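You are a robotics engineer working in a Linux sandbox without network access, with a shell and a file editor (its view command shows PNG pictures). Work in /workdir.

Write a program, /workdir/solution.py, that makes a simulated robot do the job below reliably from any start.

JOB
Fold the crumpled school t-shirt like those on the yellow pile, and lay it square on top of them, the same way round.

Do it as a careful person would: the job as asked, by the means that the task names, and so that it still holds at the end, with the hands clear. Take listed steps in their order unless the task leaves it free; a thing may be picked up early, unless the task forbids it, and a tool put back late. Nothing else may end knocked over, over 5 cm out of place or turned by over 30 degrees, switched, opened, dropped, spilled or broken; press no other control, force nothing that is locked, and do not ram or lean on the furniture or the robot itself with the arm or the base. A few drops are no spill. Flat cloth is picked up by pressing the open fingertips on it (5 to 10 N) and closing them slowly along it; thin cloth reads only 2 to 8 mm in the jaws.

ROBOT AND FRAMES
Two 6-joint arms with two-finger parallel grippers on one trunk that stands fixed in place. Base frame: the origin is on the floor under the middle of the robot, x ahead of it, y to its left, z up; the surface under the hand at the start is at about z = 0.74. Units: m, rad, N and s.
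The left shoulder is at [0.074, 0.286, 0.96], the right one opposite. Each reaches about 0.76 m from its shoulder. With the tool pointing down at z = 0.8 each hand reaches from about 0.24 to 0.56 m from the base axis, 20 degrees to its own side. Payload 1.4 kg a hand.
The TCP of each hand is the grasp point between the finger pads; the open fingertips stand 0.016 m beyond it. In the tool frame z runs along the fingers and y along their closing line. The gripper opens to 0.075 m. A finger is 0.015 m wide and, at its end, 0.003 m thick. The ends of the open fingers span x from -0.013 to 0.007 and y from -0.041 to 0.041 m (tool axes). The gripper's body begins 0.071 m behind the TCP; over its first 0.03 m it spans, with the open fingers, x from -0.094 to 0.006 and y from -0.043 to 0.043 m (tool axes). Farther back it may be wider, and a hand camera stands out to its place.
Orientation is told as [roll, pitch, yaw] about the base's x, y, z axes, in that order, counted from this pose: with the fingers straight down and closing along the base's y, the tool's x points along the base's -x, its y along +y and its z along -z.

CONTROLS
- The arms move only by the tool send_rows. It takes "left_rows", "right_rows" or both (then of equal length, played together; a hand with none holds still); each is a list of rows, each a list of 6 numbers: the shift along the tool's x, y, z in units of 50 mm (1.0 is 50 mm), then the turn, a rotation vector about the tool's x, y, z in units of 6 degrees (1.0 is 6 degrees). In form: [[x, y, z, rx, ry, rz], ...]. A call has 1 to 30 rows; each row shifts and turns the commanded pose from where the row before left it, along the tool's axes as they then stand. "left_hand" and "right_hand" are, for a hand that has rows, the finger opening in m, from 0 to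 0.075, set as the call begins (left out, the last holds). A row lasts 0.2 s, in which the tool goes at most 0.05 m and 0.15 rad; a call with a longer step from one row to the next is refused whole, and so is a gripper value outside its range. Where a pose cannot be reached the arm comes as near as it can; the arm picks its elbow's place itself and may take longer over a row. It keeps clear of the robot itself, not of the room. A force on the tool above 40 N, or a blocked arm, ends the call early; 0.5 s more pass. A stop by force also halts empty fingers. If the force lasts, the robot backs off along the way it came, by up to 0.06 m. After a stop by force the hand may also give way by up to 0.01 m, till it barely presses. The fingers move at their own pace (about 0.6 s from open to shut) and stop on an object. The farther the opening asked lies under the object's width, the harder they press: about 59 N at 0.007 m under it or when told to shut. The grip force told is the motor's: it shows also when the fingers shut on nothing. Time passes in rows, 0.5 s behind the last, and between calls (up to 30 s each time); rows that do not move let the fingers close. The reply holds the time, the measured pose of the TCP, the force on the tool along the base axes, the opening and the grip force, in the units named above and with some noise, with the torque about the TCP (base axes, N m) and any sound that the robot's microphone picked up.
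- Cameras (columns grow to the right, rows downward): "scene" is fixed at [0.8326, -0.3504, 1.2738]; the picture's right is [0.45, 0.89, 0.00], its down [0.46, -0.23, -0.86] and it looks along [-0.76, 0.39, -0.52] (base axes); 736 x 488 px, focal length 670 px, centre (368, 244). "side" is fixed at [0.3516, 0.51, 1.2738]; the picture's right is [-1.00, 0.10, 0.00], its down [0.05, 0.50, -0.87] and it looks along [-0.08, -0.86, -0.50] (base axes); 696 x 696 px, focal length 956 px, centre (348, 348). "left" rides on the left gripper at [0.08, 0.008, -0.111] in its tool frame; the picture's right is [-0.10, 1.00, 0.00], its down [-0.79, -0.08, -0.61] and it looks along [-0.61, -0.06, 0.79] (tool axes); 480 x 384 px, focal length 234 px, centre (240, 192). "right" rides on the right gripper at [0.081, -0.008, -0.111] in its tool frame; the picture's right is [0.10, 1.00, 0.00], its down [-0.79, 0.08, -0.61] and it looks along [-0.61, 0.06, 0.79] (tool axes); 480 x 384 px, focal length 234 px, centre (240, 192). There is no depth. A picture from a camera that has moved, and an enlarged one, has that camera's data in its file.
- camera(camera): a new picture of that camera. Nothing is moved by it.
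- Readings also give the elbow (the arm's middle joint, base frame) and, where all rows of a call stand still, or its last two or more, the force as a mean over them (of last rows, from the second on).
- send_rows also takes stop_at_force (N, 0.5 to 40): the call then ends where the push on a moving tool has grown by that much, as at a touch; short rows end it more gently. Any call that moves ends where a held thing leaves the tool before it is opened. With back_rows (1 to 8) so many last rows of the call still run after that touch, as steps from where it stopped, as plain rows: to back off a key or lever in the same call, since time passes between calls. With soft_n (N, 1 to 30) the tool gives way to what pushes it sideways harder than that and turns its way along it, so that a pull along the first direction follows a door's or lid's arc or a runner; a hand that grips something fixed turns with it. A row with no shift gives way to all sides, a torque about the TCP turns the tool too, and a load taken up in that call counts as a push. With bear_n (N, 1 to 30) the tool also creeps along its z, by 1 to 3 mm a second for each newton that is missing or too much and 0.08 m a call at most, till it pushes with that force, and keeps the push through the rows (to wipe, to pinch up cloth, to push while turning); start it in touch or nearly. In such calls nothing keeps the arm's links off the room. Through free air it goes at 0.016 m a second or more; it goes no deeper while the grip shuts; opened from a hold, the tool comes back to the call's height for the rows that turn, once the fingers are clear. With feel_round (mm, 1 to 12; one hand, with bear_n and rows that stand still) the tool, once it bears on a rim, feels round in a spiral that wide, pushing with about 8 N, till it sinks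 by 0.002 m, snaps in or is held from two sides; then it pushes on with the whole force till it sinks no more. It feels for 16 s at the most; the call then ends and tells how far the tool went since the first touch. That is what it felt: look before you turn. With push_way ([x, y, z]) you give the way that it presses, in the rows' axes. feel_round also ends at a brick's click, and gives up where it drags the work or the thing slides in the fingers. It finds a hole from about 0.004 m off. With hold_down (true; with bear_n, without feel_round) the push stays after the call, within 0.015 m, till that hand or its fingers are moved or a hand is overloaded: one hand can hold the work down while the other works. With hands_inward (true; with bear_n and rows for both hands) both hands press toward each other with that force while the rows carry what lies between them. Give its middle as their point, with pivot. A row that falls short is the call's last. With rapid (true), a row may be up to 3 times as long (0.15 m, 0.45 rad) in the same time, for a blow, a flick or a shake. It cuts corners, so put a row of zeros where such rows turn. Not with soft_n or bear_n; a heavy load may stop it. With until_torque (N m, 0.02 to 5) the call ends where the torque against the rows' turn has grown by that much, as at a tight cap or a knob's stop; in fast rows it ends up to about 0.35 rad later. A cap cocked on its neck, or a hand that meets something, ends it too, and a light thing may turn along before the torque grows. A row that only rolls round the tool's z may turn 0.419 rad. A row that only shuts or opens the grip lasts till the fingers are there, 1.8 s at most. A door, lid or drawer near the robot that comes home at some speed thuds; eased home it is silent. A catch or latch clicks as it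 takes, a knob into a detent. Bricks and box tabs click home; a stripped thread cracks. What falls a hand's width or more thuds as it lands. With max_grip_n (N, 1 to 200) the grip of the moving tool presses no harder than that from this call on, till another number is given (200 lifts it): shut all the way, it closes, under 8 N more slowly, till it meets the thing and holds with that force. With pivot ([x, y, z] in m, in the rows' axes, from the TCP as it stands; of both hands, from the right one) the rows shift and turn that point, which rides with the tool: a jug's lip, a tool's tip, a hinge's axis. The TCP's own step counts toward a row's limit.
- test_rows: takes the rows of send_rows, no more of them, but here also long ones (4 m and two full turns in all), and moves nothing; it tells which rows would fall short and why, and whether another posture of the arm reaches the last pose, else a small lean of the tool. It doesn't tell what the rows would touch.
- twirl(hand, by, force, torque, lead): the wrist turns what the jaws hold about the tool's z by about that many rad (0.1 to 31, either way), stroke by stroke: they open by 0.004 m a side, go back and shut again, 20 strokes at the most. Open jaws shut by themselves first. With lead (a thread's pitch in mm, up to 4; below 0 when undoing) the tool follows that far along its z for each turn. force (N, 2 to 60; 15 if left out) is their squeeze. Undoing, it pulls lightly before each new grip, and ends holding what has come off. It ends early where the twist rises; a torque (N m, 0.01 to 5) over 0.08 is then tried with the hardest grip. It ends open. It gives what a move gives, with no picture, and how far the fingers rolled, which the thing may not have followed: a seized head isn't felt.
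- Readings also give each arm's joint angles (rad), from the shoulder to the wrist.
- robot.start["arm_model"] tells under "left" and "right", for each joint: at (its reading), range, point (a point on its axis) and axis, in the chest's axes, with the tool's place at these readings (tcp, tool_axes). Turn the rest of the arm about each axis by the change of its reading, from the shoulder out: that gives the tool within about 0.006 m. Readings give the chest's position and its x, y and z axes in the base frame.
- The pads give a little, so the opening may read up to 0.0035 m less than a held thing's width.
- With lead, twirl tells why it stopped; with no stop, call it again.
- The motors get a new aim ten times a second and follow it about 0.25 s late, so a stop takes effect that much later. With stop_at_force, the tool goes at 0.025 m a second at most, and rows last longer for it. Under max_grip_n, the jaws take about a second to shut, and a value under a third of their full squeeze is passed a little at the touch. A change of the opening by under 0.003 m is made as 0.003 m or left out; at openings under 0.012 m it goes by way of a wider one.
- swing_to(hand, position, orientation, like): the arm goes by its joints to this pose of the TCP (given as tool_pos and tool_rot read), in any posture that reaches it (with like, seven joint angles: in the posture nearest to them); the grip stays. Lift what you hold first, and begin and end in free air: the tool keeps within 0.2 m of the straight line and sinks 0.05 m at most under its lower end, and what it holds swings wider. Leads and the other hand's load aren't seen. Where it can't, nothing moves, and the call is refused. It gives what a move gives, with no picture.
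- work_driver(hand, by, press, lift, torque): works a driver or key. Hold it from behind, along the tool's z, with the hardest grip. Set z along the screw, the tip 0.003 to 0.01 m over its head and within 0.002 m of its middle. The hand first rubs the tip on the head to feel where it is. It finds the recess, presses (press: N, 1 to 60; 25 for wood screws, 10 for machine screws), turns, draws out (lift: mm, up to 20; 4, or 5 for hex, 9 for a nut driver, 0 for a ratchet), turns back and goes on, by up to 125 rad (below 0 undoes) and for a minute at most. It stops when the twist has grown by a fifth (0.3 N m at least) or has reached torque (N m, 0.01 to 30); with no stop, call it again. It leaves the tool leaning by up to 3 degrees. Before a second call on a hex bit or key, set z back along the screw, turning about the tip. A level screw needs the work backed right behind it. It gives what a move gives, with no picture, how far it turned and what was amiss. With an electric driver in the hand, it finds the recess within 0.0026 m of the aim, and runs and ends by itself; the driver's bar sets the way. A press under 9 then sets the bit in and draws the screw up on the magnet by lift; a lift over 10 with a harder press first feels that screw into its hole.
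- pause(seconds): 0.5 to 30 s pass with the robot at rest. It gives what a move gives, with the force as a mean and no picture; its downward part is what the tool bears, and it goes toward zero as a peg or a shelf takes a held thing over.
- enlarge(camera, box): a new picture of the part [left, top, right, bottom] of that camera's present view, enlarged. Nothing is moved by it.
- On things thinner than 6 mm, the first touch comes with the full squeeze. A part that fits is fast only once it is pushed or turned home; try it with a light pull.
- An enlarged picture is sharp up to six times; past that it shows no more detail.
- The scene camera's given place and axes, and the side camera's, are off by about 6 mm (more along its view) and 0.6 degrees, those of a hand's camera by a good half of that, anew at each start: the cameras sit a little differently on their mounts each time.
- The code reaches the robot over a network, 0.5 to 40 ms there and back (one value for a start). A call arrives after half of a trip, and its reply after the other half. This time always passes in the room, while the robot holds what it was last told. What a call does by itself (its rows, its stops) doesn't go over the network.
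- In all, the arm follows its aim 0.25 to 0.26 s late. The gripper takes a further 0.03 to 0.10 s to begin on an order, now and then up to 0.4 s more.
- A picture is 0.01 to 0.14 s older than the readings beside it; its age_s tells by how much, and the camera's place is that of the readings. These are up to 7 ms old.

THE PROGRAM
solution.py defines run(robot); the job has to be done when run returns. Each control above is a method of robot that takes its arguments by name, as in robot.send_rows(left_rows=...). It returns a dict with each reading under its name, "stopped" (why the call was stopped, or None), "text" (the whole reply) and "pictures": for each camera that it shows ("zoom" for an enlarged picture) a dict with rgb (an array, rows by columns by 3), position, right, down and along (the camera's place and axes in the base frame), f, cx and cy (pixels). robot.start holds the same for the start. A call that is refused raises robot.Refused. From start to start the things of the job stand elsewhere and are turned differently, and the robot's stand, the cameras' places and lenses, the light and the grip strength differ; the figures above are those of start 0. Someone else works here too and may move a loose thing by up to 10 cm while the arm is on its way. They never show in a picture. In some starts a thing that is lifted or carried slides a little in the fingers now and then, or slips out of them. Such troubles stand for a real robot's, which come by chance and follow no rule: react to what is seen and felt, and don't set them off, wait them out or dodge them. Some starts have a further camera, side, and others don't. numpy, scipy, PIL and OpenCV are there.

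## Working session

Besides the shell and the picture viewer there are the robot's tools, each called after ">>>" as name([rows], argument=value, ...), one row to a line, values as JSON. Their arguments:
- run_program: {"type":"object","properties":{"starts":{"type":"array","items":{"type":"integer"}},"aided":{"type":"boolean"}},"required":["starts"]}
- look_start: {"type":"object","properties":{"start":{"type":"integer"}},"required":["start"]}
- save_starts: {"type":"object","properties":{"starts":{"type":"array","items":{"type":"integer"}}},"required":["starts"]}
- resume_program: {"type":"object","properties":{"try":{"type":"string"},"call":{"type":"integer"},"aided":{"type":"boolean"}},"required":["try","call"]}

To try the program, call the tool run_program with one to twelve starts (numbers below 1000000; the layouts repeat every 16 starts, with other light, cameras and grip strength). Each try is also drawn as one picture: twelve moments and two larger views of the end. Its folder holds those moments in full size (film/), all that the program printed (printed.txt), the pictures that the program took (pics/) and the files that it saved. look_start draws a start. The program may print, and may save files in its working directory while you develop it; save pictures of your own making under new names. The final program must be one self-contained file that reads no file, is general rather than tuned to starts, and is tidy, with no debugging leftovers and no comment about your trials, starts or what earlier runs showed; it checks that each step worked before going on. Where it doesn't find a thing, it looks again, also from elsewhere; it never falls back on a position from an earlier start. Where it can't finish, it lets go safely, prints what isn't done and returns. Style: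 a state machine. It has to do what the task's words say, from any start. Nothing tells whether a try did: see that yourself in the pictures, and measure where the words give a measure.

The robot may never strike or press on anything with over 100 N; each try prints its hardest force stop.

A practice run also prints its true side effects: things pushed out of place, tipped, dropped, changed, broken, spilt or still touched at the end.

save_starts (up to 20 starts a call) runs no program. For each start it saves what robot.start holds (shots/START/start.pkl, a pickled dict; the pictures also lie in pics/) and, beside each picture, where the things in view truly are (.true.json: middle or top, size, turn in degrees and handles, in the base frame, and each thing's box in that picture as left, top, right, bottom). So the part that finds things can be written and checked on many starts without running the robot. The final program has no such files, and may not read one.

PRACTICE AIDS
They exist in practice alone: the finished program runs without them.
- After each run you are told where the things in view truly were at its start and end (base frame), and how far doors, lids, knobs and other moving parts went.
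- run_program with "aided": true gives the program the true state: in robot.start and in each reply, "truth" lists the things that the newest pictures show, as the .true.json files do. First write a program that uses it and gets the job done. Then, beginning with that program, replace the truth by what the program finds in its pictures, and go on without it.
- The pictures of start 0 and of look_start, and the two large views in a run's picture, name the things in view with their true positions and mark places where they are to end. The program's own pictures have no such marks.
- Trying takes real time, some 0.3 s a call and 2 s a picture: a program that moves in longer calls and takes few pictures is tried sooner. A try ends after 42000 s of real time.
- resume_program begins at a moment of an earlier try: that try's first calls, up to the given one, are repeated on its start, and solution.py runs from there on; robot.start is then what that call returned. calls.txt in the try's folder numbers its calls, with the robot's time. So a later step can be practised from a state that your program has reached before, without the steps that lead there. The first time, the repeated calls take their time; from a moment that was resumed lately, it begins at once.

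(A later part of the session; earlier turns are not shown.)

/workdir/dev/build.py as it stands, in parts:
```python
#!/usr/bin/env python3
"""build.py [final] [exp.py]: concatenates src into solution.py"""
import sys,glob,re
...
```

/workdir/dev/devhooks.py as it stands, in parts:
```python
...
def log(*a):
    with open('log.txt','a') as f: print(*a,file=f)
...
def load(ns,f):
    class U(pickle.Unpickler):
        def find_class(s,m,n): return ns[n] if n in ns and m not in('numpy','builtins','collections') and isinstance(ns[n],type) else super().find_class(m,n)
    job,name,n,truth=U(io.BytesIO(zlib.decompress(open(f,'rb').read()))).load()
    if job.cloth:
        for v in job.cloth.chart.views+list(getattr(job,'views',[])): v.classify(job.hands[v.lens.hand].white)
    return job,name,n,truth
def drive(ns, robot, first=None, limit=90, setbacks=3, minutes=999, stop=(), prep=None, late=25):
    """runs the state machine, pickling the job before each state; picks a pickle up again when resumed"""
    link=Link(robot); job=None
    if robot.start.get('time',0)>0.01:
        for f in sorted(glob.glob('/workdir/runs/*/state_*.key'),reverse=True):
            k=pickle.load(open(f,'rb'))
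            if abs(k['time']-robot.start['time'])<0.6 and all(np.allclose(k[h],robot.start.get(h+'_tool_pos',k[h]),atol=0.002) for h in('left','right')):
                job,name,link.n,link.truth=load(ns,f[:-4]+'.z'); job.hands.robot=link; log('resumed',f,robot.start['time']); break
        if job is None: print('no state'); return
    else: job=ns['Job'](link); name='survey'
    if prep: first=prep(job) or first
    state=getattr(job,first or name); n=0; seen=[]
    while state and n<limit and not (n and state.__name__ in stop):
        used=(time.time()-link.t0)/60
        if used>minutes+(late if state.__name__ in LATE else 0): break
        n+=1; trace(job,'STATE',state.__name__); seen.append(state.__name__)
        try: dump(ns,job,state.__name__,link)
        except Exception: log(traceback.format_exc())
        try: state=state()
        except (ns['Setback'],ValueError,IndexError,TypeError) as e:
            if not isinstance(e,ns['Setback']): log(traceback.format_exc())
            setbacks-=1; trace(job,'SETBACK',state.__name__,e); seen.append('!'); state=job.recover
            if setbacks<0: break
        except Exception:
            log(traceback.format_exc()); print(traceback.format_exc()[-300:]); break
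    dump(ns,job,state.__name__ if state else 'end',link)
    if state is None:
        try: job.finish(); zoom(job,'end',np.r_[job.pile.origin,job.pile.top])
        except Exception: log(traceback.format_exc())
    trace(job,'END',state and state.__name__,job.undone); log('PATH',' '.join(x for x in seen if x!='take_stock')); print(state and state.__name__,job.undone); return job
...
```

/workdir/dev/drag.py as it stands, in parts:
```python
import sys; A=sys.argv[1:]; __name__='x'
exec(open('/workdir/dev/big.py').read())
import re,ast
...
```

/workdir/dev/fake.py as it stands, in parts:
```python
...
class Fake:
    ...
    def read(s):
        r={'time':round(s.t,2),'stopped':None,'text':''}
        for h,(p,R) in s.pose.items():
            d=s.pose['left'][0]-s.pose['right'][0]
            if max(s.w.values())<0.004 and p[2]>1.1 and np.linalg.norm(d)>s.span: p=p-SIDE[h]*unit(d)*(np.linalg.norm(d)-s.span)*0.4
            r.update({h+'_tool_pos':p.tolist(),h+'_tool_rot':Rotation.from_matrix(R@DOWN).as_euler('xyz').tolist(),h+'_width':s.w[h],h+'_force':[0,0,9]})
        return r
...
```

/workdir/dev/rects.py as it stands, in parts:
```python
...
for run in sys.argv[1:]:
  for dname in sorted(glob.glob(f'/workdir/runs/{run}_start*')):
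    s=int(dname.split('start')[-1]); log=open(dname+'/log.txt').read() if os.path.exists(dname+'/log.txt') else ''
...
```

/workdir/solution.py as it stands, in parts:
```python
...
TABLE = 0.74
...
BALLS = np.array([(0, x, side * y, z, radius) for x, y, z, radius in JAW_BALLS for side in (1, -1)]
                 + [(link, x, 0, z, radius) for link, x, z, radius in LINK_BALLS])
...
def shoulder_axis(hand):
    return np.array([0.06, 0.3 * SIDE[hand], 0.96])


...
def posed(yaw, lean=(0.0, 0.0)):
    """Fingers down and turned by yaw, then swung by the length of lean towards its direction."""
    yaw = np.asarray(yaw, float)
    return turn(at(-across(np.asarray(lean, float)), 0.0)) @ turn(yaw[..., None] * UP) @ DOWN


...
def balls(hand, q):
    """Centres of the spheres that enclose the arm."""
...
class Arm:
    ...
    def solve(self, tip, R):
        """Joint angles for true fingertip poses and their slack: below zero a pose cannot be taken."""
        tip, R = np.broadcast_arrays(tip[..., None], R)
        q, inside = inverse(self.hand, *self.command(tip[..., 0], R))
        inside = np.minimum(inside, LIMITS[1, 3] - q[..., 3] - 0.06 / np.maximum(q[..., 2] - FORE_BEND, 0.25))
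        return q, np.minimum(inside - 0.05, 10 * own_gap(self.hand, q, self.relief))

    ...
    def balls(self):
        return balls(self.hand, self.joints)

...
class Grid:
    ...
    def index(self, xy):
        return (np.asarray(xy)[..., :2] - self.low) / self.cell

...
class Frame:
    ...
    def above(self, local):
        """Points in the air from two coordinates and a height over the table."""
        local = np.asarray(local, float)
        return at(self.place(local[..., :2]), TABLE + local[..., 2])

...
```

View /tmp/v.png

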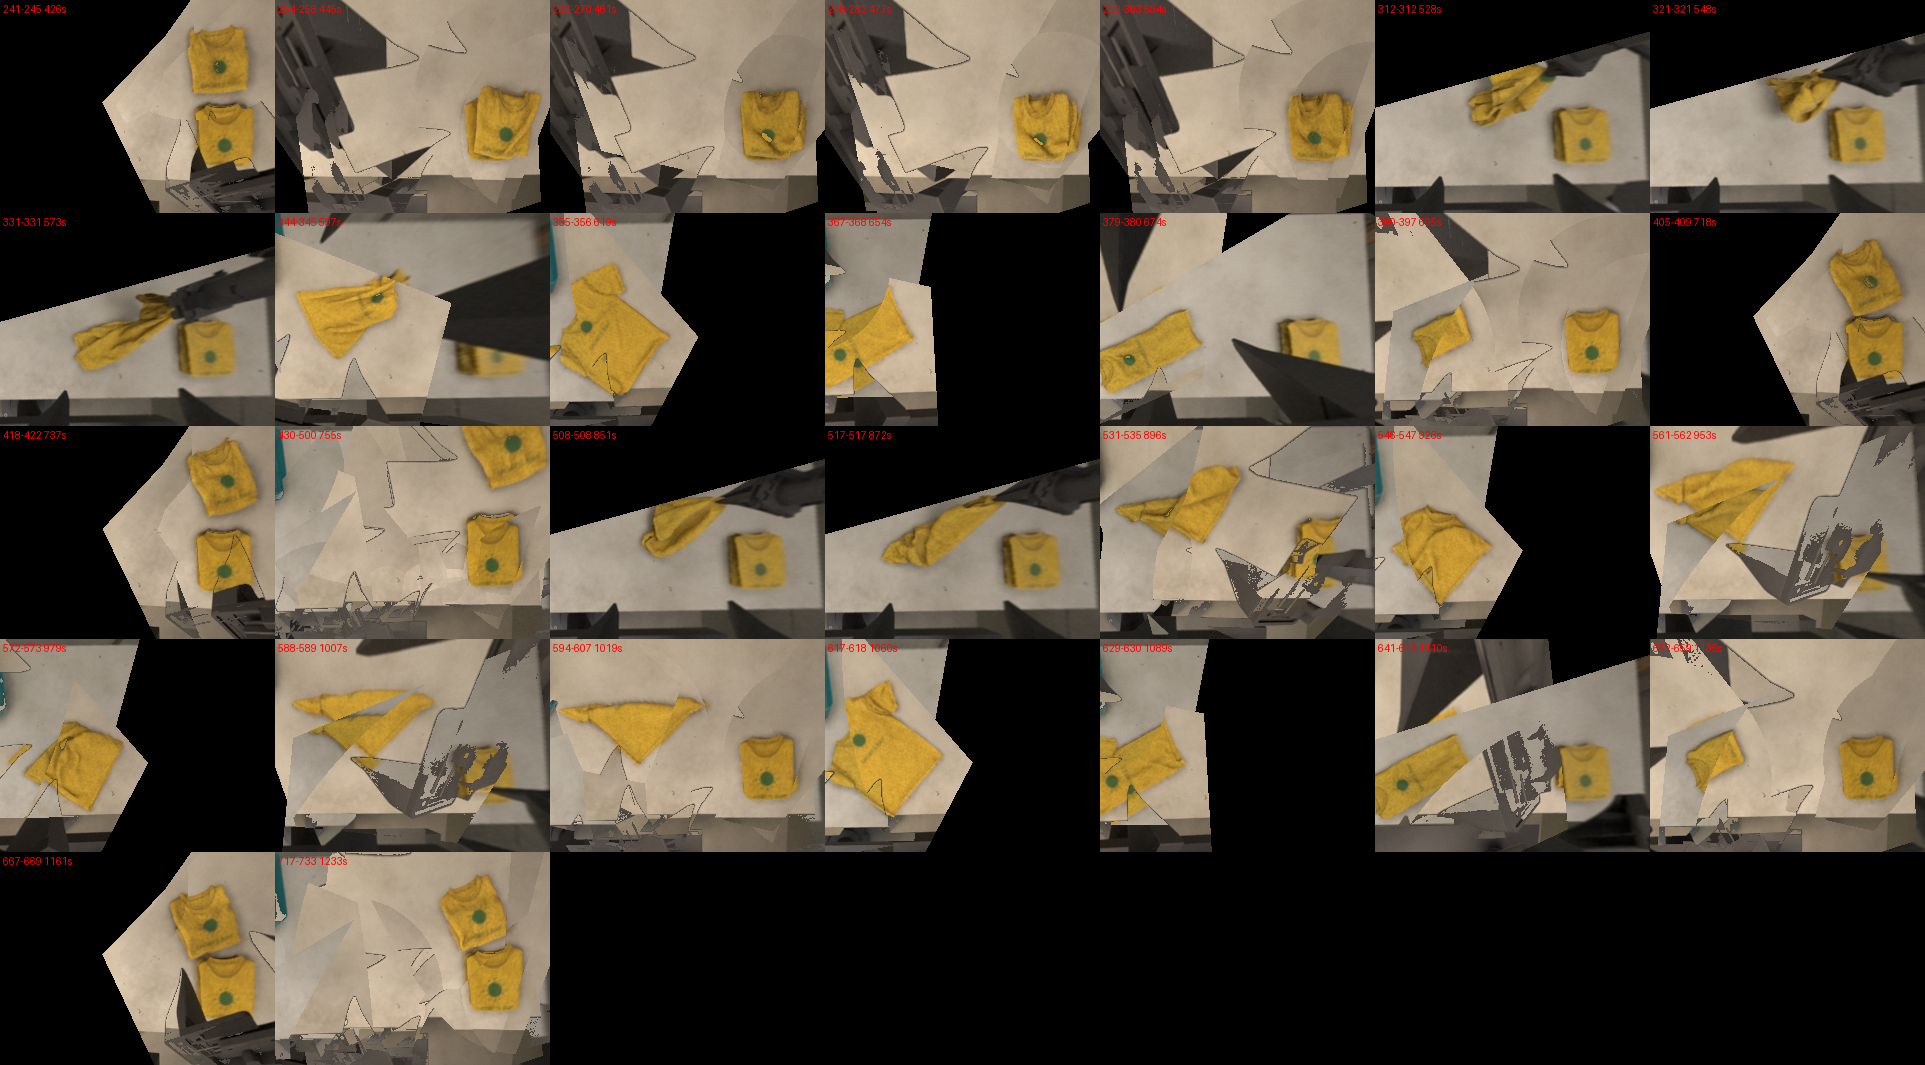

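```bash
cd /workdir; sed -n 1,235p dev/src/10_arm.py
```

```text
import collections
import copy
import itertools
import re
import time

import cv2
import numpy as np
from scipy import ndimage, optimize
from scipy.spatial import distance
from scipy.spatial.transform import Rotation, Slerp

# ---------------------------------------------------------------- the arms

TABLE = 0.74
SIDE = {'left': 1.0, 'right': -1.0}
OTHER = {'left': 'right', 'right': 'left'}
UP = np.array([0.0, 0.0, 1.0])
DOWN = np.diag([-1.0, 1.0, -1.0])
UPPER, FORE, FORE_BEND, WRIST, HAND, HAND_OFFSET = 0.264, 0.2522, 0.240, 0.0739, 0.1665, 0.0436
LIMITS = np.array([[-2.0, -1.536, 0.0, -1.536, -1.536, -2.059], [2.0, 2.059, 2.75, 1.536, 1.536, 2.059]])
FINGERTIP = np.array([-0.003, 0.0, 0.016])
HAND_CAMERA = np.array([0.08, 0.0, -0.111])
SHELF = np.array([[-0.15, -0.445, 0.79], [0.172, 0.445, 0.872]])
OPEN = 0.075
# Spheres round the arm: link (the tool, the wrist, the forearm, the upper arm), centre in its axes, radius.
JAW_BALLS = [(-0.02, 0.014, 0.02, 0.008), (0.005, 0.041, 0.01, 0.007), (-0.008, 0.067, -0.053, 0.007),
             (-0.087, 0.06, -0.06, 0.007), (-0.045, 0.022, -0.075, 0.028)]
LINK_BALLS = [(0, -0.099, -0.08, 0.007), (0, -0.046, -0.143, 0.031), (0, -0.047, -0.172, 0.033),
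              (0, 0.005, -0.122, 0.013), (0, 0.033, -0.119, 0.013), (0, 0.061, -0.117, 0.013),
              (0, 0.087, -0.117, 0.018), (1, -0.068, 0.081, 0.035), (1, -0.067, 0.049, 0.032),
              (1, -0.005, 0.015, 0.047), (2, -0.007, 0.252, 0.048), (2, 0, 0.206, 0.038), (2, -0.01, 0.155, 0.033),
              (2, -0.012, 0.11, 0.03), (2, -0.045, 0.036, 0.077), (2, -0.019, 0, 0.065), (3, 0.011, 0.22, 0.044),
              (3, 0.015, 0.155, 0.033), (3, 0, 0.105, 0.041), (3, 0, 0.04, 0.048), (3, -0.008, -0.022, 0.062)]
BALLS = np.array([(0, x, side * y, z, radius) for x, y, z, radius in JAW_BALLS for side in (1, -1)]
                 + [(link, x, 0, z, radius) for link, x, z, radius in LINK_BALLS])
FINGERS, GRIPPER, WHOLE_HAND, UPPER_ARM = slice(4), slice(17), slice(20), slice(26, None)
CLEARANCE = 0.008
# Spread of the arm's errors: six joint zeros, the wrist's give under the gripper's weight, the camera's mount.
ERROR_SPREAD = np.r_[np.radians([0.5, 0.25, 0.25, 2.7, 1.5, 2.1, 0.45]), [0.003] * 3, np.radians([0.28] * 3)]
MID_REACH = np.array([0.45, 0.3, 0.9])


def unit(v):
    v = np.asarray(v, float)
    return v / np.maximum(np.linalg.norm(v, axis=-1, keepdims=True), 1e-9)


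def dot(a, b):
    return (a * b).sum(-1)


def heading(angle):
    return np.stack([np.cos(angle), np.sin(angle)], -1)


def bearing(v):
    return np.arctan2(v[..., 1], v[..., 0])


def across(v):
    return np.stack([-v[..., 1], v[..., 0]], -1)


def wrap(angle, period=2 * np.pi):
    return (angle + period / 2) % period - period / 2


def at(xy, z):
    xy = np.asarray(xy, float)[..., :2]
    return np.concatenate([xy, np.broadcast_to(np.asarray(z, float), xy.shape[:-1])[..., None]], -1)


def resampled(wanted, known, rows):
    """Rows that belong to known marks, interpolated at the wanted ones."""
    return np.stack([np.interp(wanted, known, column) for column in rows.T], -1)


def turn(vector):
    vector = np.asarray(vector, float)
    return Rotation.from_rotvec(vector.reshape(-1, 3)).as_matrix().reshape(vector.shape + (3,))


def shoulder_axis(hand):
    return np.array([0.06, 0.3 * SIDE[hand], 0.96])


def nearer_hand(xy):
    return min(SIDE, key=lambda hand: np.linalg.norm(xy[:2] - shoulder_axis(hand)[:2]))


def posed(yaw, lean=(0.0, 0.0)):
    """Fingers down and turned by yaw, then swung by the length of lean towards its direction."""
    yaw = np.asarray(yaw, float)
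    return turn(at(-across(np.asarray(lean, float)), 0.0)) @ turn(yaw[..., None] * UP) @ DOWN


def forward(hand, q):
    """Tool place and axes for joint angles, with the joints' places and axes."""
    out, side = at(heading(q[..., 0]), 0.0), at(across(heading(q[..., 0])), 0.0)

    def link(angle):
        return np.sin(angle)[..., None] * out + np.cos(angle)[..., None] * UP

    pitch = q[..., 1:4].sum(-1)
    base = shoulder_axis(hand) + 0 * out
    shoulder = base + 0.02 * out
    elbow = shoulder + UPPER * link(q[..., 1])
    wrist = elbow + FORE * link(q[..., 1] + q[..., 2] - FORE_BEND)
    centre = wrist + WRIST * link(pitch)
    hinge = link(pitch + np.pi / 2)
    z = np.cos(q[..., 4:5]) * link(pitch) + np.sin(q[..., 4:5]) * side
    x = np.cos(q[..., 5:6]) * hinge + np.sin(q[..., 5:6]) * np.cross(z, hinge)
    places = np.stack([base, shoulder, elbow, wrist, centre, centre], -2)
    axes = np.stack([UP + 0 * out, side, side, side, hinge, z], -2)
    return centre + HAND * z + HAND_OFFSET * x, np.stack([x, np.cross(z, x), z], -1), places, axes


def inverse(hand, p, R):
    """Joint angles for a tool pose, and how far they stay inside the arm's range."""
    x, z = R[..., 0], R[..., 2]
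    w = p - HAND * z - HAND_OFFSET * x - shoulder_axis(hand)
    swing = bearing(w)
    out, side = at(heading(swing), 0.0), at(across(heading(swing)), 0.0)
    pitch = wrap(np.arctan2(dot(z, out), z[..., 2]) - 2.2) + 2.2
    r = np.hypot(w[..., 0], w[..., 1]) - 0.02 - WRIST * np.sin(pitch)
    h = w[..., 2] - WRIST * np.cos(pitch)
    span = np.hypot(r, h)
    bend = np.arccos(np.clip((span ** 2 - UPPER ** 2 - FORE ** 2) / (2 * UPPER * FORE), -1, 1))
    shoulder = np.arctan2(r, h) - np.arctan2(FORE * np.sin(bend), UPPER + FORE * np.cos(bend))
    hinge = np.cos(pitch)[..., None] * out - np.sin(pitch)[..., None] * UP
    q = np.stack([swing, shoulder, bend + FORE_BEND, pitch - shoulder - bend - FORE_BEND,
                  np.arcsin(np.clip(dot(z, side), -1, 1)), np.arctan2(dot(np.cross(hinge, x), z), dot(hinge, x))], -1)
    inside = np.minimum(q - LIMITS[0], LIMITS[1] - q).min(-1)
    return q, np.minimum(inside, 10 * (UPPER + FORE - span))


def balls(hand, q):
    """Centres of the spheres that enclose the arm."""
    p, R, places, axes = forward(hand, q)
    parts, side = [p[..., None, :] + BALLS[GRIPPER, 1:4] @ np.swapaxes(R, -1, -2)], axes[..., 1:2, :]
    for link in (1, 2, 3):
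        start, own = places[..., 4 - link, None, :], BALLS[BALLS[:, 0] == link]
        way = unit(places[..., 5 - link, None, :] - start)
        parts.append(start + own[:, 1:2] * np.cross(side, way) + own[:, 3:4] * way)
    return np.concatenate(parts, -2)


def gap_between(one, two, these=slice(None), those=slice(None)):
    """The least distance between these spheres of one arm and those of another."""
    one, two = one[..., these, :].astype(np.float32), two[..., those, :].astype(np.float32)
    squares = dot(one, one)[..., None] + dot(two, two)[..., None, :] - 2 * one @ np.swapaxes(two, -1, -2)
    return ((np.sqrt(np.abs(squares)) - BALLS[those, 4].astype(np.float32)).min(-1) - BALLS[these, 4]).min(-1)


def own_gap(hand, q, relief):
    """Least distance of the hand from the shelf, the mast, its own upper arm, and what a map of heights holds."""
    centres = balls(hand, q)
    near, size = centres[..., WHOLE_HAND, :], BALLS[WHOLE_HAND, 4]
    shelf = np.linalg.norm(np.maximum(np.maximum(SHELF[0] - near, near - SHELF[1]), 0), axis=-1) - size
    mast = np.linalg.norm(centres[..., :2] - [-0.03, 0.0], axis=-1) - BALLS[:, 4] - 0.03
    ground = near[..., 2] - size - ROOM.sample(relief, near, 0) - 0.004
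    ground[..., FINGERS] += 0.06
    arm = gap_between(centres, centres, GRIPPER, UPPER_ARM)
    return np.minimum(np.minimum(shelf.min(-1), mast.min(-1)), np.minimum(ground.min(-1), arm))


def shelf_distance(xy):
    return np.linalg.norm(np.maximum(np.maximum(SHELF[0, :2] - xy, xy - SHELF[1, :2]), 0), axis=-1)


def strain(hand, tips):
    """How hard fingertip places are for a hand: nothing when they are easy, and steeply rising beyond its reach."""
    radius, height = np.linalg.norm(tips[..., :2] - shoulder_axis(hand)[:2], axis=-1), tips[..., 2] - TABLE
    farthest = np.interp(height, [0, 0.05, 0.1, 0.3, 0.45, 0.6], [0.68, 0.72, 0.75, 0.76, 0.72, 0.62])
    faults = (radius - farthest, np.interp(height, [0.3, 0.5], [0.18, 0.225]) - radius,
              np.interp(height, [0.1, 0.3], [0.065, 0.035]) - shelf_distance(tips[..., :2]))
    return (radius - np.clip(radius, 0.3, 0.5)) ** 2 + 10 * np.maximum(faults, 0).sum(0)


def crowding(tips):
    """How near each hand's fingertips come to the line of the other arm."""
    total = 0
    for hand in SIDE:
        base = shoulder_axis(hand)[:2]
        arm, other = tips[hand][..., :2] - base, tips[OTHER[hand]][..., :2] - base
        gap = np.linalg.norm(other - arm * np.clip(dot(other, arm) / dot(arm, arm), 0, 1)[..., None], axis=-1)
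        total = total + 15 * np.maximum(0.22 - gap, 0) ** 2
    return total


def route_strain(tips):
    """How hard it is for both hands to go through their places together."""
    return (crowding(tips) + sum(strain(hand, places) for hand, places in tips.items())).sum(-1)


def crease_strain(ends, leans=(-0.14, -0.1, -0.05, 0, 0.05, 0.1, 0.14)):
    """How hard it is to pinch the ends of a crease, where the wrists may stand off along it only, by these lengths."""
    total = route_strain(ends)
    for hand, tip in ends.items():
        reach, away = tip[..., :2] - shoulder_axis(hand)[:2], unit(tip - ends[OTHER[hand]])[..., :2]
        costs = [5 * np.maximum(np.linalg.norm(reach + lean * away, axis=-1) - 0.47, 0) + 12 * lean ** 2
                 for lean in leans]
        total = total + np.min(costs, 0).sum(-1)
    return total


def joint_effects(hand, p, R):
    """How an error of each joint, and the wrist's give, shift and turn the tool."""
    _, _, places, axes = forward(hand, inverse(hand, p, R)[0])
    effects = np.concatenate([np.cross(axes, p[..., None, :] - places), axes], -1)
    lever = places[..., 4, :] + 0.047 * R[..., 2] - places[..., 3, :]
    torque = dot(axes[..., 3, :], np.cross(lever, -11.8 * UP))
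    return np.concatenate([effects, effects[..., 3:4, :] * torque[..., None, None]], -2)


def error_basis(hand, p, R):
    """How each of the arm's errors shifts and turns the tool (or its camera); at mid reach its place reads true."""
    joints = joint_effects(hand, p, R)
    joints[..., :3] -= joint_effects(hand, MID_REACH * [1, SIDE[hand], 1], DOWN)[:, :3]
    tool = np.swapaxes(R, -1, -2)
    mount = np.concatenate([np.concatenate([tool, 0 * tool], -1),
                            np.concatenate([np.cross(tool, -(R @ HAND_CAMERA)[..., None, :]), tool], -1)], -2)
    return np.swapaxes(np.concatenate([joints, mount], -2), -1, -2)


class Arm:
    """One arm: its commanded pose, and the map between poses as read and true fingertip poses."""

    def __init__(self, hand, reading):
        self.hand = hand
        self.errors = np.zeros(len(ERROR_SPREAD))
        self.note(reading)
        self.aim = self.read
        self.unsure = True
```

```bash
cd /workdir; awk '$1>=667 && $1<=735 {printf "%s:%s%s ", $1,$2,($4=="camera"?"c":"")}' runs/037_start101/calls.txt; echo; awk '/STATE stage/{n++} n>=1' runs/036_start85/log.txt | grep -v -E "truth|take_stock" | cut -c1-250 | head -48
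```

```text
667:1160.9c 668:1162.6 669:1162.6c 670:1169.0 671:1169.7 672:1171.0 673:1171.7 674:1173.3 675:1174.5 676:1175.8 677:1177.0 678:1177.7 679:1178.9 680:1181.6 681:1182.7 682:1184.2 683:1186.9 684:1187.6 685:1190.6 686:1191.5 687:1192.8 688:1195.7 689:1196.6 690:1197.3 691:1199.1 692:1200.6 693:1201.9 694:1203.6 695:1204.9 696:1205.6 697:1207.7 698:1209.0 699:1210.6 700:1212.1 701:1214.6 702:1215.3 703:1217.6 704:1218.3 705:1219.5 706:1220.4 707:1221.3 708:1222.0 709:1222.9 710:1223.8 711:1224.7 712:1226.2 713:1227.2 714:1228.4 715:1229.1 716:1233.4 717:1233.4c 718:1235.5 719:1235.5c 720:1237.2 721:1237.2c 722:1240.6 723:1240.6c 724:1240.7c 725:1243.7 726:1243.7c 727:1243.7c 728:1246.4 729:1246.4c 730:1246.5c 731:1249.7 732:1249.7c 733:1249.7c 734:1254.3 735:1255.4 
[140 251s 2227] STATE stage
[140 251s 2229] shove right 13 13 [1.222 0.    0.   ] [-0.884  0.531 -0.648] hold [-0.003 -0.023] [ 0.656 -0.692  0.74 ] -2.11 [-0.575  0.079]
   141 256.5s dt5.8 real4 l n12 tip[0.293 0.36  0.982] lag[-1. -0.  1.] F[4.3, 0.6, 1.7] w0.075 | r n12 tip[ 0.488 -0.114  0.811] lag[2. 1. 1.] F[-5.8, -3.1, -0.3] w0.0749 ['rapid', 'right_hand'] 
   142 257.7s dt1.2 real16 r n3 tip[ 0.488 -0.114  0.75 ] lag[1. 1. 6.] F[-3.5, -0.9, 6.9] w0.0747 [] 
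   143 258.6s dt0.9 real29 r n2 tip[ 0.487 -0.115  0.749] lag[1. 0. 5.] F[-0.8, 0.8, 8.0] w0.0747 ['bear_n'] 
   144 265.1s dt6.5 real202 r n29 tip[ 0.663 -0.693  0.773] lag[ 5. -0. 32.] F[-5.6, 4.7, 7.4] w0.0749 ['bear_n'] 
   145 266.5s dt1.4 real34 r n4 tip[ 0.657 -0.694  0.763] lag[ 7. -3. 21.] F[-6.5, 4.8, 4.8] w0.0749 ['bear_n'] 
   146 267.8s dt1.3 real26 r n4 tip[ 0.649 -0.692  0.865] lag[ 0. -2. 15.] F[1.5, -0.3, 1.2] w0.0749 [] 
   147 271.4s dt3.6 real4 r n14 tip[ 0.553 -0.528  1.084] lag[12. -2.  2.] F[-4.9, 0.1, -4.1] w0.0749 ['rapid', 'right_hand'] 
   149 273.4s dt2.0 real2 r n6 tip[ 0.532 -0.562  1.01 ] lag[-6.  1. -6.] F[3.5, -2.4, 2.4] w0.0749 ['rapid', 'right_hand'] 
   151 275.7s dt2.3 real2 r n6 tip[ 0.551 -0.433  1.021] lag[-4.  1. -3.] F[4.2, 0.1, 1.4] w0.0749 ['rapid', 'right_hand'] 
[152 276s 2551] packet [ 0.649 -0.653] [0.973 0.231] [0.214 0.196 0.998 0.009] [-0.021  0.   ] 0.7585428465129541
[152 276s 2551] STATE stage
[152 276s 2553] shove right 13 13 [-0.524  0.605 -0.349] [-0.812  0.576 -0.608] hold [0.015 0.042] [ 0.677 -0.627  0.74 ] -0.29 [ 0.007 -0.017]
   153 281.4s dt5.7 real4 l n10 tip[0.293 0.36  0.981] lag[-1. -1. -0.] F[1.2, 0.4, 0.2] w0.075 | r n10 tip[ 0.65  -0.608  0.81 ] lag[-3.  0. -0.] F[-9.4, 4.6, 0.6] w0.0749 ['rapid', 'right_hand'] 
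   154 282.5s dt1.1 real15 r n3 tip[ 0.657 -0.613  0.754] lag[ 2. -4. 11.] F[-1.1, 0.4, 6.1] w0.0749 [] 
   155 283.6s dt1.1 real28 r n2 tip[ 0.659 -0.615  0.754] lag[ 5. -6. 11.] F[5.2, -3.1, 5.9] w0.0749 ['bear_n'] 
   156 285.5s dt1.9 real59 r n7 tip[ 0.68  -0.633  0.756] lag[ 2. -6.  8.] F[5.4, -2.0, 4.4] w0.0749 ['bear_n'] 
   157 286.2s dt0.7 real22 r n1 tip[ 0.681 -0.63   0.756] lag[ 6. -8.  8.] F[6.5, -2.4, 4.7] w0.0749 ['bear_n'] 
   158 287.5s dt1.3 real24 r n3 tip[ 0.671 -0.622  0.843] lag[-3. -1. -7.] F[-1.6, 0.6, 1.8] w0.0749 [] 
   159 290.4s dt2.9 real2 r n11 tip[ 0.487 -0.546  1.061] lag[ 1. -1. -3.] F[3.0, -2.7, 2.7] w0.0749 ['rapid', 'right_hand'] 
   161 292.2s dt1.8 real1 r n5 tip[ 0.454 -0.546  1.139] lag[-1.  1. -0.] F[1.9, -2.2, 2.6] w0.0749 ['rapid', 'right_hand'] 
[162 292s 2712] packet [ 0.668 -0.668] [0.985 0.175] [0.215 0.198 0.995 0.009] [-0.019 -0.002] 0.751543448743197
[162 292s 2712] STATE stage
[162 292s 2714] shove right 13 13 [-1.222  0.287 -0.787] [-1.453  0.098 -0.832] hold [-0.065 -0.033] [ 0.593 -0.687  0.74 ] -0.23 [-0.007  0.011]
   163 297.6s dt5.4 real17 l n8 tip[0.293 0.361 0.981] lag[-1. -0. -1.] F[-1.8, -1.1, -0.2] w0.075 | r n8 tip[ 0.625 -0.723  0.839] lag[ 13. -10.  30.] F[-5.4, 3.9, 12.7] w0.0747 ['rapid', 'right_hand'] 
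   164 299.1s dt1.5 real42 r n4 tip[ 0.618 -0.723  0.761] lag[  7. -10.  18.] F[-5.9, 4.3, 7.3] w0.0749 [] 
   165 300.1s dt1.0 real17 r n2 tip[ 0.616 -0.72   0.751] lag[ 5. -8.  7.] F[-2.5, 1.5, 4.2] w0.0749 ['bear_n'] 
   166 301.0s dt0.9 real15 r n2 tip[ 0.618 -0.724  0.75 ] lag[  7. -12.   6.] F[-7.4, 4.5, 5.8] w0.0749 ['bear_n'] 
   167 302.7s dt1.7 real27 r n4 tip[ 0.618 -0.727  0.756] lag[ 20. -37.  15.] F[-24.3, 13.1, -3.3] w0.0749 ['bear_n'] [('stopped', 'stopped in row 4 (right hand): the force on the tool passed its limit at 42 N (the readings are from after the stop); 
[167 303s 2831] SETBACK stage a move was stopped: stopped in row 4 (right hand): the force on the tool passed its limit at 42 N (the readings are from after the stop); the commanded pose is now the measured one
[167 303s 2831] STATE recover
   168 303.6s dt0.9 real11 l n1 tip[0.293 0.361 0.981] lag[-0. -0. -0.] F[0.2, 0.4, 0.9] w0.075 | r n1 tip[ 0.62  -0.729  0.761] lag[ 2. -2.  6.] F[-0.4, 0.5, -1.5] w0.0749 ['left_hand', 'right_hand'] [('stops so far', '1, the hardest at 42 N')]
   169 305.3s dt1.7 real9 r n6 tip[ 0.617 -0.727  0.852] lag[-1.  0.  2.] F[7.8, -7.6, -1.1] w0.0749 [] [('stops so far', '1, the hardest at 42 N')]
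   170 309.3s dt4.0 real2 r n16 tip[ 0.346 -0.441  1.181] lag[-7.  3. -2.] F[1.0, 0.5, 2.0] w0.0749 ['rapid', 'right_hand'] [('stops so far', '1, the hardest at 42 N')]
   172 311.4s dt2.1 real1 r n7 tip[ 0.414 -0.606  1.036] lag[-1.  1. -1.] F[-3.8, 2.7, -2.1] w0.0749 ['rapid', 'right_hand'] [('stops so far', '1, the hardest at 42 N')]
   174 313.2s dt1.8 real1 r n5 tip[ 0.414 -0.533  1.112] lag[-1.  1. -2.] F[1.8, -0.5, 2.7] w0.0749 ['rapid', 'right_hand'] [('stops so far', '1, the hardest at 42 N')]
[175 313s 2858] pile [ 0.404 -0.669] [1.    0.023] 0.7724285334348516 0.21149669630271142 0.18184425223187126 [-0.033  0.002] 0.9960618637329877
   176 316.6s dt3.4 real2 l n11 tip[0.255 0.225 1.007] lag[-0.  0. -1.] F[0.8, 0.0, 1.8] w0.075 | r n11 tip[ 0.364 -0.095  1.083] lag[-0.  1. -2.] F[-0.4, 0.8, 1.4] w0.0749 ['rapid', 'left_hand', 'right_hand'] [('stops so far', '1, the hardest at 42 
   179 319.5s dt2.9 real2 l n10 tip[0.402 0.188 1.051] lag[-1. -0. -0.] F[-2.1, 1.5, -1.1] w0.075 | r n10 tip[ 0.376 -0.363  1.099] lag[-0. -1.  0.] F[1.5, 0.3, 0.1] w0.0749 ['rapid', 'left_hand', 'right_hand'] [('stops so far', '1, the hardest at 42
   182 322.9s dt3.4 real2 l n8 tip[0.403 0.188 1.051] lag[ 0. -0. -0.] F[-1.3, 1.6, -1.7] w0.075 | r n8 tip[ 0.544 -0.569  1.015] lag[ 2. -0. -1.] F[-2.7, 0.7, -1.9] w0.0749 ['rapid', 'left_hand', 'right_hand'] [('stops so far', '1, the hardest at 42
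   185 326.1s dt3.2 real2 l n8 tip[ 0.306 -0.048  1.135] lag[-1.  0.  1.] F[-1.0, 2.6, -2.7] w0.075 | r n8 tip[ 0.549 -0.527  1.087] lag[ 8. -1.  6.] F[-8.4, -0.3, -5.3] w0.0749 ['rapid', 'left_hand', 'right_hand'] [('stops so far', '1, the hardest a
[187 326s 2872] packet [ 0.689 -0.682] [0.956 0.294] [0.21  0.196 0.993 0.007] [-0.022  0.004] 0.7646166300368442
[187 326s 2872] STATE stage
[187 326s 2874] shove right 13 13 [-1.047  0.419 -0.726] [-1.402  0.129 -0.757] hold [-0.065 -0.006] [ 0.595 -0.661  0.74 ] -0.36 [-0.02   0.031]
   188 331.3s dt5.2 real3 l n11 tip[0.296 0.361 0.981] lag[ 2.  0. -0.] F[2.4, 1.9, 1.8] w0.075 | r n11 tip[ 0.62  -0.703  0.808] lag[-8.  3. -2.] F[-8.2, 4.9, 1.5] w0.0749 ['rapid', 'right_hand'] [('stops so far', '1, the hardest at 42 N')]
   189 332.4s dt1.1 real8 r n3 tip[ 0.629 -0.71   0.753] lag[-1. -3.  9.] F[-5.9, 4.3, 7.2] w0.0749 [] [('stops so far', '1, the hardest at 42 N')]
   190 333.3s dt0.9 real15 r n2 tip[ 0.632 -0.713  0.753] lag[ 2. -6. 10.] F[-7.5, 4.1, 6.5] w0.0749 ['bear_n'] [('stops so far', '1, the hardest at 42 N')]
```

```bash
cd /workdir; sed -n 235,311p dev/src/10_arm.py; awk '/STATE stage/{n++} n>=4' runs/036_start85/log.txt | grep -v -E "truth|take_stock" | sed 's/\[(.stops so far.*//' | cut -c1-230 | sed -n 5,42p | grep -v rapid
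```

```text
        self.unsure = True
        self.holding = False
        self.white = None
        self.relief = np.full(ROOM.shape, TABLE)

    def note(self, reading):
        angles = reading[self.hand + '_tool_rot']
        self.read = np.array(reading[self.hand + '_tool_pos']), Rotation.from_euler('xyz', angles).as_matrix() @ DOWN
        self.width, self.push = reading[self.hand + '_width'], reading[self.hand + '_force'][2]

    def _offset(self, p, R):
        return error_basis(self.hand, p, R)[..., :7] @ self.errors[:7]

    def true(self, p, R):
        d = self._offset(p, R)
        R = turn(d[..., 3:]) @ R
        return p + d[..., :3] + R @ FINGERTIP, R

    def command(self, tip, R):
        p = tip - R @ FINGERTIP
        aim = p, R
        for _ in range(2):
            d = self._offset(*aim)
            aim = p - d[..., :3], turn(-d[..., 3:]) @ R
        return aim

    def solve(self, tip, R):
        """Joint angles for true fingertip poses and their slack: below zero a pose cannot be taken."""
        tip, R = np.broadcast_arrays(tip[..., None], R)
        q, inside = inverse(self.hand, *self.command(tip[..., 0], R))
        inside = np.minimum(inside, LIMITS[1, 3] - q[..., 3] - 0.06 / np.maximum(q[..., 2] - FORE_BEND, 0.25))
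        return q, np.minimum(inside - 0.05, 10 * own_gap(self.hand, q, self.relief))

    def is_near(self, p, R):
        return np.linalg.norm(self.read[0] - p) < 0.012 and Rotation.from_matrix(self.read[1].T @ R).magnitude() < 0.2

    @property
    def pose(self):
        return self.true(*self.aim)

    @property
    def tip(self):
        return self.true(*self.read)[0]

    @property
    def joints(self):
        return inverse(self.hand, *self.aim)[0]

    @property
    def balls(self):
        return balls(self.hand, self.joints)

    def axes_along(self, first, tips, yaws, tilts, firm, other):
        """Tool axes for a path: in reach, clear of the other arm, steady, near these yaws and tilts."""
        leans, shares = np.radians(np.r_[-20:91:10, -15:31:15, -15:31:15]), np.repeat([0, 0.5, 1], [12, 4, 4])
        outward = unit(tips[:, :2] - shoulder_axis(self.hand)[:2])
        turns = np.repeat(np.radians(np.arange(-120, 121, 15)), len(leans))
        leans = shares[:, None] * tilts[:, None] + leans[:, None] * outward[:, None]
        leans = np.tile(leans, (len(turns) // len(shares), 1))
        options = posed(yaws[:, None] + turns, leans)
        joints, slack = self.solve(tips[:, None], options)
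        costs = 100 * np.maximum(0.02 - slack, 0) + 0.6 * np.maximum(0.8 - joints[..., 2], 0)
        costs += 0.3 * ((leans - tilts[:, None]) ** 2).sum(-1) + firm * turns ** 2
        if other is not None:
            near = slack > -0.05
            other = np.broadcast_to(other, (len(tips),) + other.shape[-2:])
            gaps = gap_between(balls(self.hand, joints[near]), other[near.nonzero()[0]])
            costs[near] += 10 * np.maximum(0.025 - gaps, 0) + 300 * np.maximum(CLEARANCE - gaps, 0)
        totals, before, choices = np.zeros(1), self.solve(tips[0], first)[0][None], []
        for q, cost in zip(joints, costs):
            steps = totals[:, None] + distance.cdist(before[:, 3:], q[:, 3:], 'sqeuclidean')
            choices.append(steps.argmin(0))
            totals, before = steps.min(0) + cost, q
        picks = [totals.argmin()]
        for choice in choices[:0:-1]:
            picks.append(choice[picks[-1]])
        return options[np.arange(len(tips)), picks[::-1]]
   190 333.3s dt0.9 real15 r n2 tip[ 0.632 -0.713  0.753] lag[ 2. -6. 10.] F[-7.5, 4.1, 6.5] w0.0749 ['bear_n'] 
   191 335.1s dt1.8 real30 r n6 tip[ 0.627 -0.705  0.768] lag[ 27. -41.  24.] F[-3.5, -1.3, 8.3] w0.0745 ['bear_n'] 
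   192 336.0s dt0.9 real14 r n2 tip[ 0.586 -0.673  0.73 ] lag[  5. -27. -16.] F[7.5, -5.1, 0.4] w0.0749 ['bear_n'] 
   193 337.6s dt1.6 real12 r n5 tip[ 0.584 -0.666  0.83 ] lag[  4. -21. -20.] F[-0.4, -1.2, 1.9] w0.0749 [] 
   194 338.4s dt0.8 real1 r n1 tip[ 0.584 -0.666  0.849] lag[-0. -0. -1.] F[5.2, -5.0, -0.2] w0.0749 [] 
[200 345s 2965] packet [ 0.688 -0.676] [0.976 0.219] [0.215 0.197 0.997 0.009] [-0.023  0.002] 0.7548389313263956
[200 345s 2965] STATE stage
[200 345s 2967] shove right 13 13 [-1.047  0.419 -0.726] [-1.325  0.187 -0.745] hold [-0.065 -0.022] [ 0.597 -0.677  0.74 ] -0.28 [-0.021  0.022]
[201 351s 2982] SETBACK stage a move was stopped: stopped in row 7 (right hand): the arm was blocked; the commanded pose is now the measured one
[201 351s 2982] STATE recover
   202 351.9s dt1.1 real7 l n1 tip[0.295 0.362 0.981] lag[ 0. -0.  0.] F[-0.2, -0.8, -0.6] w0.075 | r n1 tip[ 0.631 -0.713  0.808] lag[-5.  3. -8.] F[-6.1, 4.6, -0.8] w0.0749 ['left_hand', 'right_hand'] 
   203 353.6s dt1.7 real1 r n6 tip[ 0.634 -0.714  0.849] lag[-2.  1. -1.] F[3.3, -1.4, 0.3] w0.0749 [] 
[209 361s 2998] pile [ 0.403 -0.667] [1.    0.029] 0.769024206012202 0.2118218941987954 0.18094807657163214 [-0.032  0.002] 0.9962230890153014
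[221 376s 3014] packet [ 0.688 -0.676] [0.976 0.219] [0.212 0.195 0.991 0.008] [-0.025  0.006] 0.7638013555444412
[221 376s 3014] STATE stage
[221 376s 3014] STATE stack
[221 376s 3014] stack right [-1.35   0.172 -0.766] [ 0.588 -0.699] [ 0.307 -0.67 ]
   223 381.1s dt1.1 real6 r n3 tip[ 0.587 -0.704  0.751] lag[-2. -5.  7.] F[5.9, -3.2, 5.1] w0.0397 [] 
   224 382.1s dt1.0 real13 r n2 tip[ 0.587 -0.706  0.751] lag[-2. -6.  7.] F[-6.0, 3.7, 6.8] w0.0397 ['bear_n'] 
   225 384.0s dt1.9 real22 r n1 tip[ 0.59  -0.707  0.751] lag[ 1. -8.  7.] F[-2.6, 3.0, 5.0] w0.0017 ['max_grip_n', 'right_hand'] 
   226 388.5s dt4.5 real53 r n19 tip[ 0.309 -0.674  0.795] lag[ 1. -3.  8.] F[2.4, 0.1, 4.8] w0.0017 [] 
   227 389.4s dt0.9 real12 r n1 tip[ 0.309 -0.676  0.796] lag[-0. -2.  2.] F[1.3, 0.3, 2.6] w0.0245 ['right_hand'] 
   228 390.4s dt1.0 real12 r n2 tip[ 0.304 -0.672  0.869] lag[ -4.   1. -10.] F[1.3, -1.4, -3.5] w0.0247 [] 
[228 390s 3136] STATE square_up
```

```bash
cd /workdir; cat > dev/shovegeo.py <<'EOF'
"""geometry of every logged shove: joints, gaps, and how well the arm followed"""
import sys,glob,re,os
sys.path.insert(0,'/workdir/dev')
ns={'__name__':'solution'}; exec(compile(open('/workdir/dev/final_v11.py').read(),'solution.py','exec'),ns); globals().update({k:v for k,v in ns.items() if k!='__name__'})
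import devhooks
vec=lambda s:[np.array(x.replace(',',' ').split(),float) for x in re.findall(r'\[([-\d\. ,e]+)\]',s)]
for run in sys.argv[1:]:
  for d in sorted(glob.glob(f'/workdir/runs/{run}_start*')):
    if not os.path.exists(d+'/log.txt'): continue
    L=open(d+'/log.txt').read().splitlines()
    for i,l in enumerate(L):
        if '] shove ' not in l: continue
        n=int(l[1:].split()[0]); hand=l.split('shove ')[1].split()[0]; v=vec(l[l.index('shove'):])
        if v[3][2]>0.76: continue
        fs=glob.glob(f'{d}/state_{n:04d}_stage.z')
        if not fs: continue
        job=devhooks.load(ns,fs[0])[0]; arm=job.hands[hand]
        p0=job.packet.above(np.r_[v[2],0]); out=''
        for p,a in ((p0,v[0]),(v[3],v[1])):
            R=posed(a[0],a[1:]); q,s=arm.solve(p,R); b=balls(hand,q); low=(b[4:20,2]-BALLS[4:20,4]-TABLE)
            out+=' | r%.2f lean%2.0f q%s sl%.2f low%3.0f(%d)'%(np.linalg.norm(p[:2]-shoulder_axis(hand)[:2]),np.degrees(np.linalg.norm(a[1:])),np.round(q[2:],2),s,1000*low.min(),4+low.argmin())
        lags=[];bad=''
        for m in L[i+1:]:
            if m.startswith('['):
                bad='SETBACK' if 'SETBACK' in m else ''; break
            if 'bear_n' in m: w=vec(m[m.index('tip'):]); lags.append(np.linalg.norm(w[1][:2]))
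        print(d[-2:],hand[0],out,'lag%3.0f'%max(lags+[0]),bad)
EOF
python dev/shovegeo.py 036 030 2>&1 | cut -c1-200
```

```text
08 l  | r0.50 lean 8 q[ 0.89  1.05  0.11 -1.06] sl0.22 low 60(5) | r0.66 lean44 q[ 0.77  0.31  0.02 -0.06] sl0.10 low 14(16) lag 13 
08 r  | r0.67 lean44 q[ 0.76  0.26 -0.06  0.05] sl0.12 low 16(16) | r0.64 lean36 q[ 0.76  0.47 -0.22  0.3 ] sl0.12 low 37(16) lag 47 
08 r  | r0.67 lean44 q[ 0.86  0.21 -0.05  0.04] sl0.12 low 16(16) | r0.63 lean36 q[ 0.84  0.43 -0.21  0.29] sl0.18 low 37(16) lag 48 
80 r  | r0.51 lean24 q[1.41 0.6  0.42 1.93] sl0.08 low 29(6) | r0.60 lean48 q[ 0.56  0.82  0.8  -1.08] sl0.00 low  4(16) lag 48 
81 r  | r0.56 lean44 q[ 0.66  0.92  0.7  -1.22] sl0.06 low 14(16) | r0.65 lean44 q[ 0.66  0.47 -0.36  0.32] sl0.07 low 14(16) lag 19 
81 r  | r0.65 lean44 q[ 0.9   0.27 -0.   -0.08] sl0.10 low 14(16) | r0.66 lean44 q[ 0.77  0.34 -0.01 -0.07] sl0.10 low 14(16) lag 28 
82 r  | r0.53 lean 8 q[0.89 1.02 0.12 1.9 ] sl0.11 low 56(8) | r0.53 lean16 q[ 0.73  1.04  0.23 -1.09] sl0.10 low 60(4) lag 18 
83 r  | r0.50 lean24 q[1.48 0.51 0.38 1.92] sl0.09 low 29(7) | r0.61 lean32 q[ 0.81  0.56  0.3  -0.54] sl0.13 low 49(16) lag  6 
83 r  | r0.62 lean32 q[ 0.96  0.39  0.02 -0.06] sl0.28 low 48(16) | r0.66 lean40 q[ 0.77  0.31 -0.01  0.01] sl0.13 low 28(16) lag 15 
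85 r  | r0.46 lean 0 q[ 1.25  0.79 -0.03 -0.73] sl0.50 low 61(4) | r0.71 lean48 q[ 0.54  0.22 -0.27  0.22] sl0.01 low 13(16) lag  8 
85 r  | r0.67 lean40 q[ 0.9   0.19 -0.05  0.01] sl0.23 low 32(16) | r0.70 lean48 q[ 0.81  0.09 -0.3   0.24] sl0.10 low 14(16) lag 10 
85 r  | r0.69 lean48 q[ 0.68  0.25 -0.5   0.46] sl0.07 low 14(16) | r0.66 lean48 q[ 0.69  0.4  -0.67  0.73] sl0.08 low 14(16) lag 42 SETBACK
85 r  | r0.70 lean48 q[ 0.69  0.18 -0.38  0.32] sl0.08 low 14(16) | r0.65 lean44 q[ 0.78  0.41 -0.61  0.74] sl0.14 low 23(16) lag 49 
85 r  | r0.70 lean48 q[ 0.63  0.2  -0.37  0.32] sl0.05 low 14(16) | r0.66 lean44 q[ 0.78  0.35 -0.55  0.63] sl0.13 low 23(16) lag  0 SETBACK
86 r  | r0.51 lean12 q[1.29 0.71 0.21 1.91] sl0.10 low 49(7) | r0.62 lean44 q[ 0.76  0.58  0.67 -0.96] sl0.12 low 19(16) lag 32 
86 r  | r0.60 lean28 q[ 0.84  0.6  -0.25  0.49] sl0.18 low 58(16) | r0.63 lean32 q[ 0.71  0.53 -0.17  0.26] sl0.09 low 48(16) lag  9 
87 r  | r0.43 lean 0 q[ 1.46  0.73  0.05 -0.93] sl0.46 low 62(4) | r0.62 lean32 q[ 0.9   0.41 -0.04  0.13] sl0.10 low 49(16) lag 12 
88 r  | r0.45 lean 0 q[ 1.32  0.81 -0.02 -1.02] sl0.46 low 61(4) | r0.62 lean28 q[ 0.72  0.6  -0.1   0.18] sl0.10 low 57(16) lag 25 
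88 r  | r0.44 lean 0 q[ 1.42  0.76 -0.02 -1.02] sl0.46 low 61(4) | r0.62 lean28 q[ 0.74  0.59 -0.13  0.23] sl0.11 low 57(16) lag 22 
88 r  | r0.57 lean20 q[ 0.92  0.65  0.01 -0.07] sl0.24 low 64(4) | r0.55 lean12 q[ 0.73  0.91  0.05 -0.3 ] sl0.10 low 63(4) lag 22 
89 l  | r0.58 lean40 q[ 0.81  0.74  0.64 -1.09] sl0.16 low 25(16) | r0.60 lean48 q[ 0.54  0.84 -0.75  1.01] sl0.01 low  5(16) lag 27 
89 r  | r0.55 lean16 q[ 0.84  0.79  0.01 -0.04] sl0.18 low 63(4) | r0.52 lean 8 q[ 0.76  0.98  0.04 -0.3 ] sl0.12 low 63(4) lag 19 
90 r  | r0.44 lean 0 q[ 1.34  0.85  0.01 -1.2 ] sl0.43 low 61(5) | r0.67 lean44 q[ 0.72  0.31  0.07 -0.09] sl0.10 low 15(16) lag  5 
90 r  | r0.61 lean32 q[ 0.84  0.53 -0.14  0.22] sl0.18 low 47(16) | r0.66 lean44 q[ 0.83  0.25 -0.04  0.03] sl0.11 low 15(16) lag 21 
92 l  | r0.42 lean28 q[ 1.89  0.35 -0.48 -1.92] sl0.09 low 16(7) | r0.65 lean44 q[ 0.77  0.38 -0.35  0.34] sl0.10 low 14(16) lag 18 
92 l  | r0.57 lean24 q[ 0.81  0.75  0.14 -0.4 ] sl0.16 low 55(4) | r0.65 lean44 q[ 0.86  0.26 -0.08  0.04] sl0.10 low 14(16) lag 16 
92 r  | r0.67 lean44 q[ 0.85  0.21 -0.04  0.03] sl0.12 low 16(16) | r0.63 lean36 q[ 0.82  0.46 -0.26  0.36] sl0.16 low 37(16) lag 45 
92 r  | r0.66 lean44 q[ 0.89  0.19 -0.05  0.04] sl0.12 low 16(16) | r0.64 lean36 q[ 0.72  0.49 -0.21  0.28] sl0.10 low 37(16) lag 42 
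92 l  | r0.54 lean24 q[ 0.85  0.89  0.34 -1.01] sl0.19 low 55(5) | r0.66 lean44 q[ 0.72  0.34 -0.02 -0.02] sl0.10 low 14(16) lag  8 
49 r  | r0.42 lean 0 q[ 1.38  0.9  -0.02 -1.21] sl0.42 low 57(5) | r0.66 lean44 q[ 0.73  0.36 -0.01 -0.08] sl0.10 low 14(16) lag  4 
49 r  | r0.63 lean40 q[ 0.81  0.45 -0.25  0.22] sl0.16 low 26(16) | r0.65 lean44 q[ 0.78  0.36 -0.18  0.11] sl0.10 low 14(16) lag 26 
50 r  | r0.55 lean16 q[0.87 0.96 0.25 1.89] sl0.12 low 43(7) | r0.53 lean16 q[ 0.73  1.07  0.25 -1.24] sl0.10 low 60(4) lag 23 
51 r  | r0.50 lean 0 q[ 1.05  0.94 -0.02 -1.33] sl0.37 low 61(4) | r0.64 lean36 q[ 0.81  0.39 -0.1   0.12] sl0.16 low 38(16) lag  4 
54 r  | r0.49 lean12 q[1.43 0.64 0.21 1.9 ] sl0.11 low 49(7) | r0.62 lean48 q[ 0.62  0.65  0.76 -1.03] sl0.05 low  9(16) lag 40 
54 r  | r0.62 lean32 q[ 0.97  0.4  -0.14  0.22] sl0.29 low 48(16) | r0.63 lean32 q[ 0.79  0.48 -0.12  0.18] sl0.14 low 48(16) lag 24 
55 r  | r0.42 lean 0 q[ 1.58  0.67  0.05 -1.11] sl0.46 low 61(4) | r0.61 lean28 q[0.86 0.51 0.04 0.01] sl0.17 low 57(16) lag 14 
56 r  | r0.41 lean 0 q[ 1.44  0.75 -0.02 -0.04] sl0.46 low 62(4) | r0.60 lean24 q[ 0.7   0.7   0.11 -0.28] sl0.09 low 62(4) lag 24 
56 r  | r0.56 lean20 q[ 1.02  0.6  -0.03  0.06] sl0.33 low 64(4) | r0.56 lean16 q[ 0.83  0.78  0.05 -0.22] sl0.17 low 63(4) lag 15 
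57 l  | r0.58 lean44 q[ 0.74  0.76  0.72 -1.13] sl0.10 low 14(16) | r0.59 lean44 q[ 0.58  0.84 -0.68  0.98] sl0.02 low 16(16) lag 32 
57 r  | r0.54 lean16 q[ 0.99  0.71  0.01 -0.06] sl0.31 low 63(4) | r0.51 lean 8 q[ 0.9   0.91  0.04 -0.33] sl0.23 low 62(4) lag 15 
59 r  | r0.44 lean 0 q[ 1.39  0.79  0.01 -0.95] sl0.45 low 61(4) | r0.62 lean32 q[ 0.89  0.46 -0.13  0.23] sl0.08 low 48(16) lag  5 
60 l  | r0.39 lean24 q[ 2.    0.34 -0.42 -1.91] sl0.10 low 23(7) | r0.64 lean44 q[ 0.74  0.43 -0.42  0.43] sl0.10 low 14(16) lag 12 
60 l  | r0.55 lean24 q[ 0.98  0.7   0.21 -0.57] sl0.29 low 55(4) | r0.66 lean44 q[ 0.75  0.32 -0.1   0.06] sl0.10 low 14(16) lag  6 
60 l  | r0.74 lean48 q[ 0.24  2.08 -0.26 -0.26] sl-4.29 low  7(7) | r0.74 lean48 q[ 0.24  2.08 -0.26 -0.26] sl-4.28 low  7(7) lag  0 SETBACK
60 l  | r0.74 lean48 q[ 0.24  2.08 -0.26 -0.26] sl-4.28 low  7(7) | r0.74 lean48 q[ 0.24  2.08 -0.26 -0.26] sl-4.28 low  7(7) lag  0 SETBACK
60 l  | r0.74 lean48 q[ 0.24  2.08 -0.26 -0.26] sl-4.28 low  7(7) | r0.74 lean48 q[ 0.24  2.08 -0.26 -0.26] sl-4.28 low  7(7) lag  0 SETBACK
60 l  | r0.74 lean48 q[ 0.24  2.08 -0.26 -0.26] sl-4.28 low  7(7) | r0.74 lean48 q[ 0.24  2.08 -0.26 -0.26] sl-4.28 low  7(7) lag  0 SETBACK
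60 l  | r0.74 lean48 q[ 0.24  2.08 -0.26 -0.26] sl-4.28 low  7(7) | r0.74 lean48 q[ 0.24  2.08 -0.26 -0.26] sl-4.28 low  7(7) lag  0 SETBACK
```

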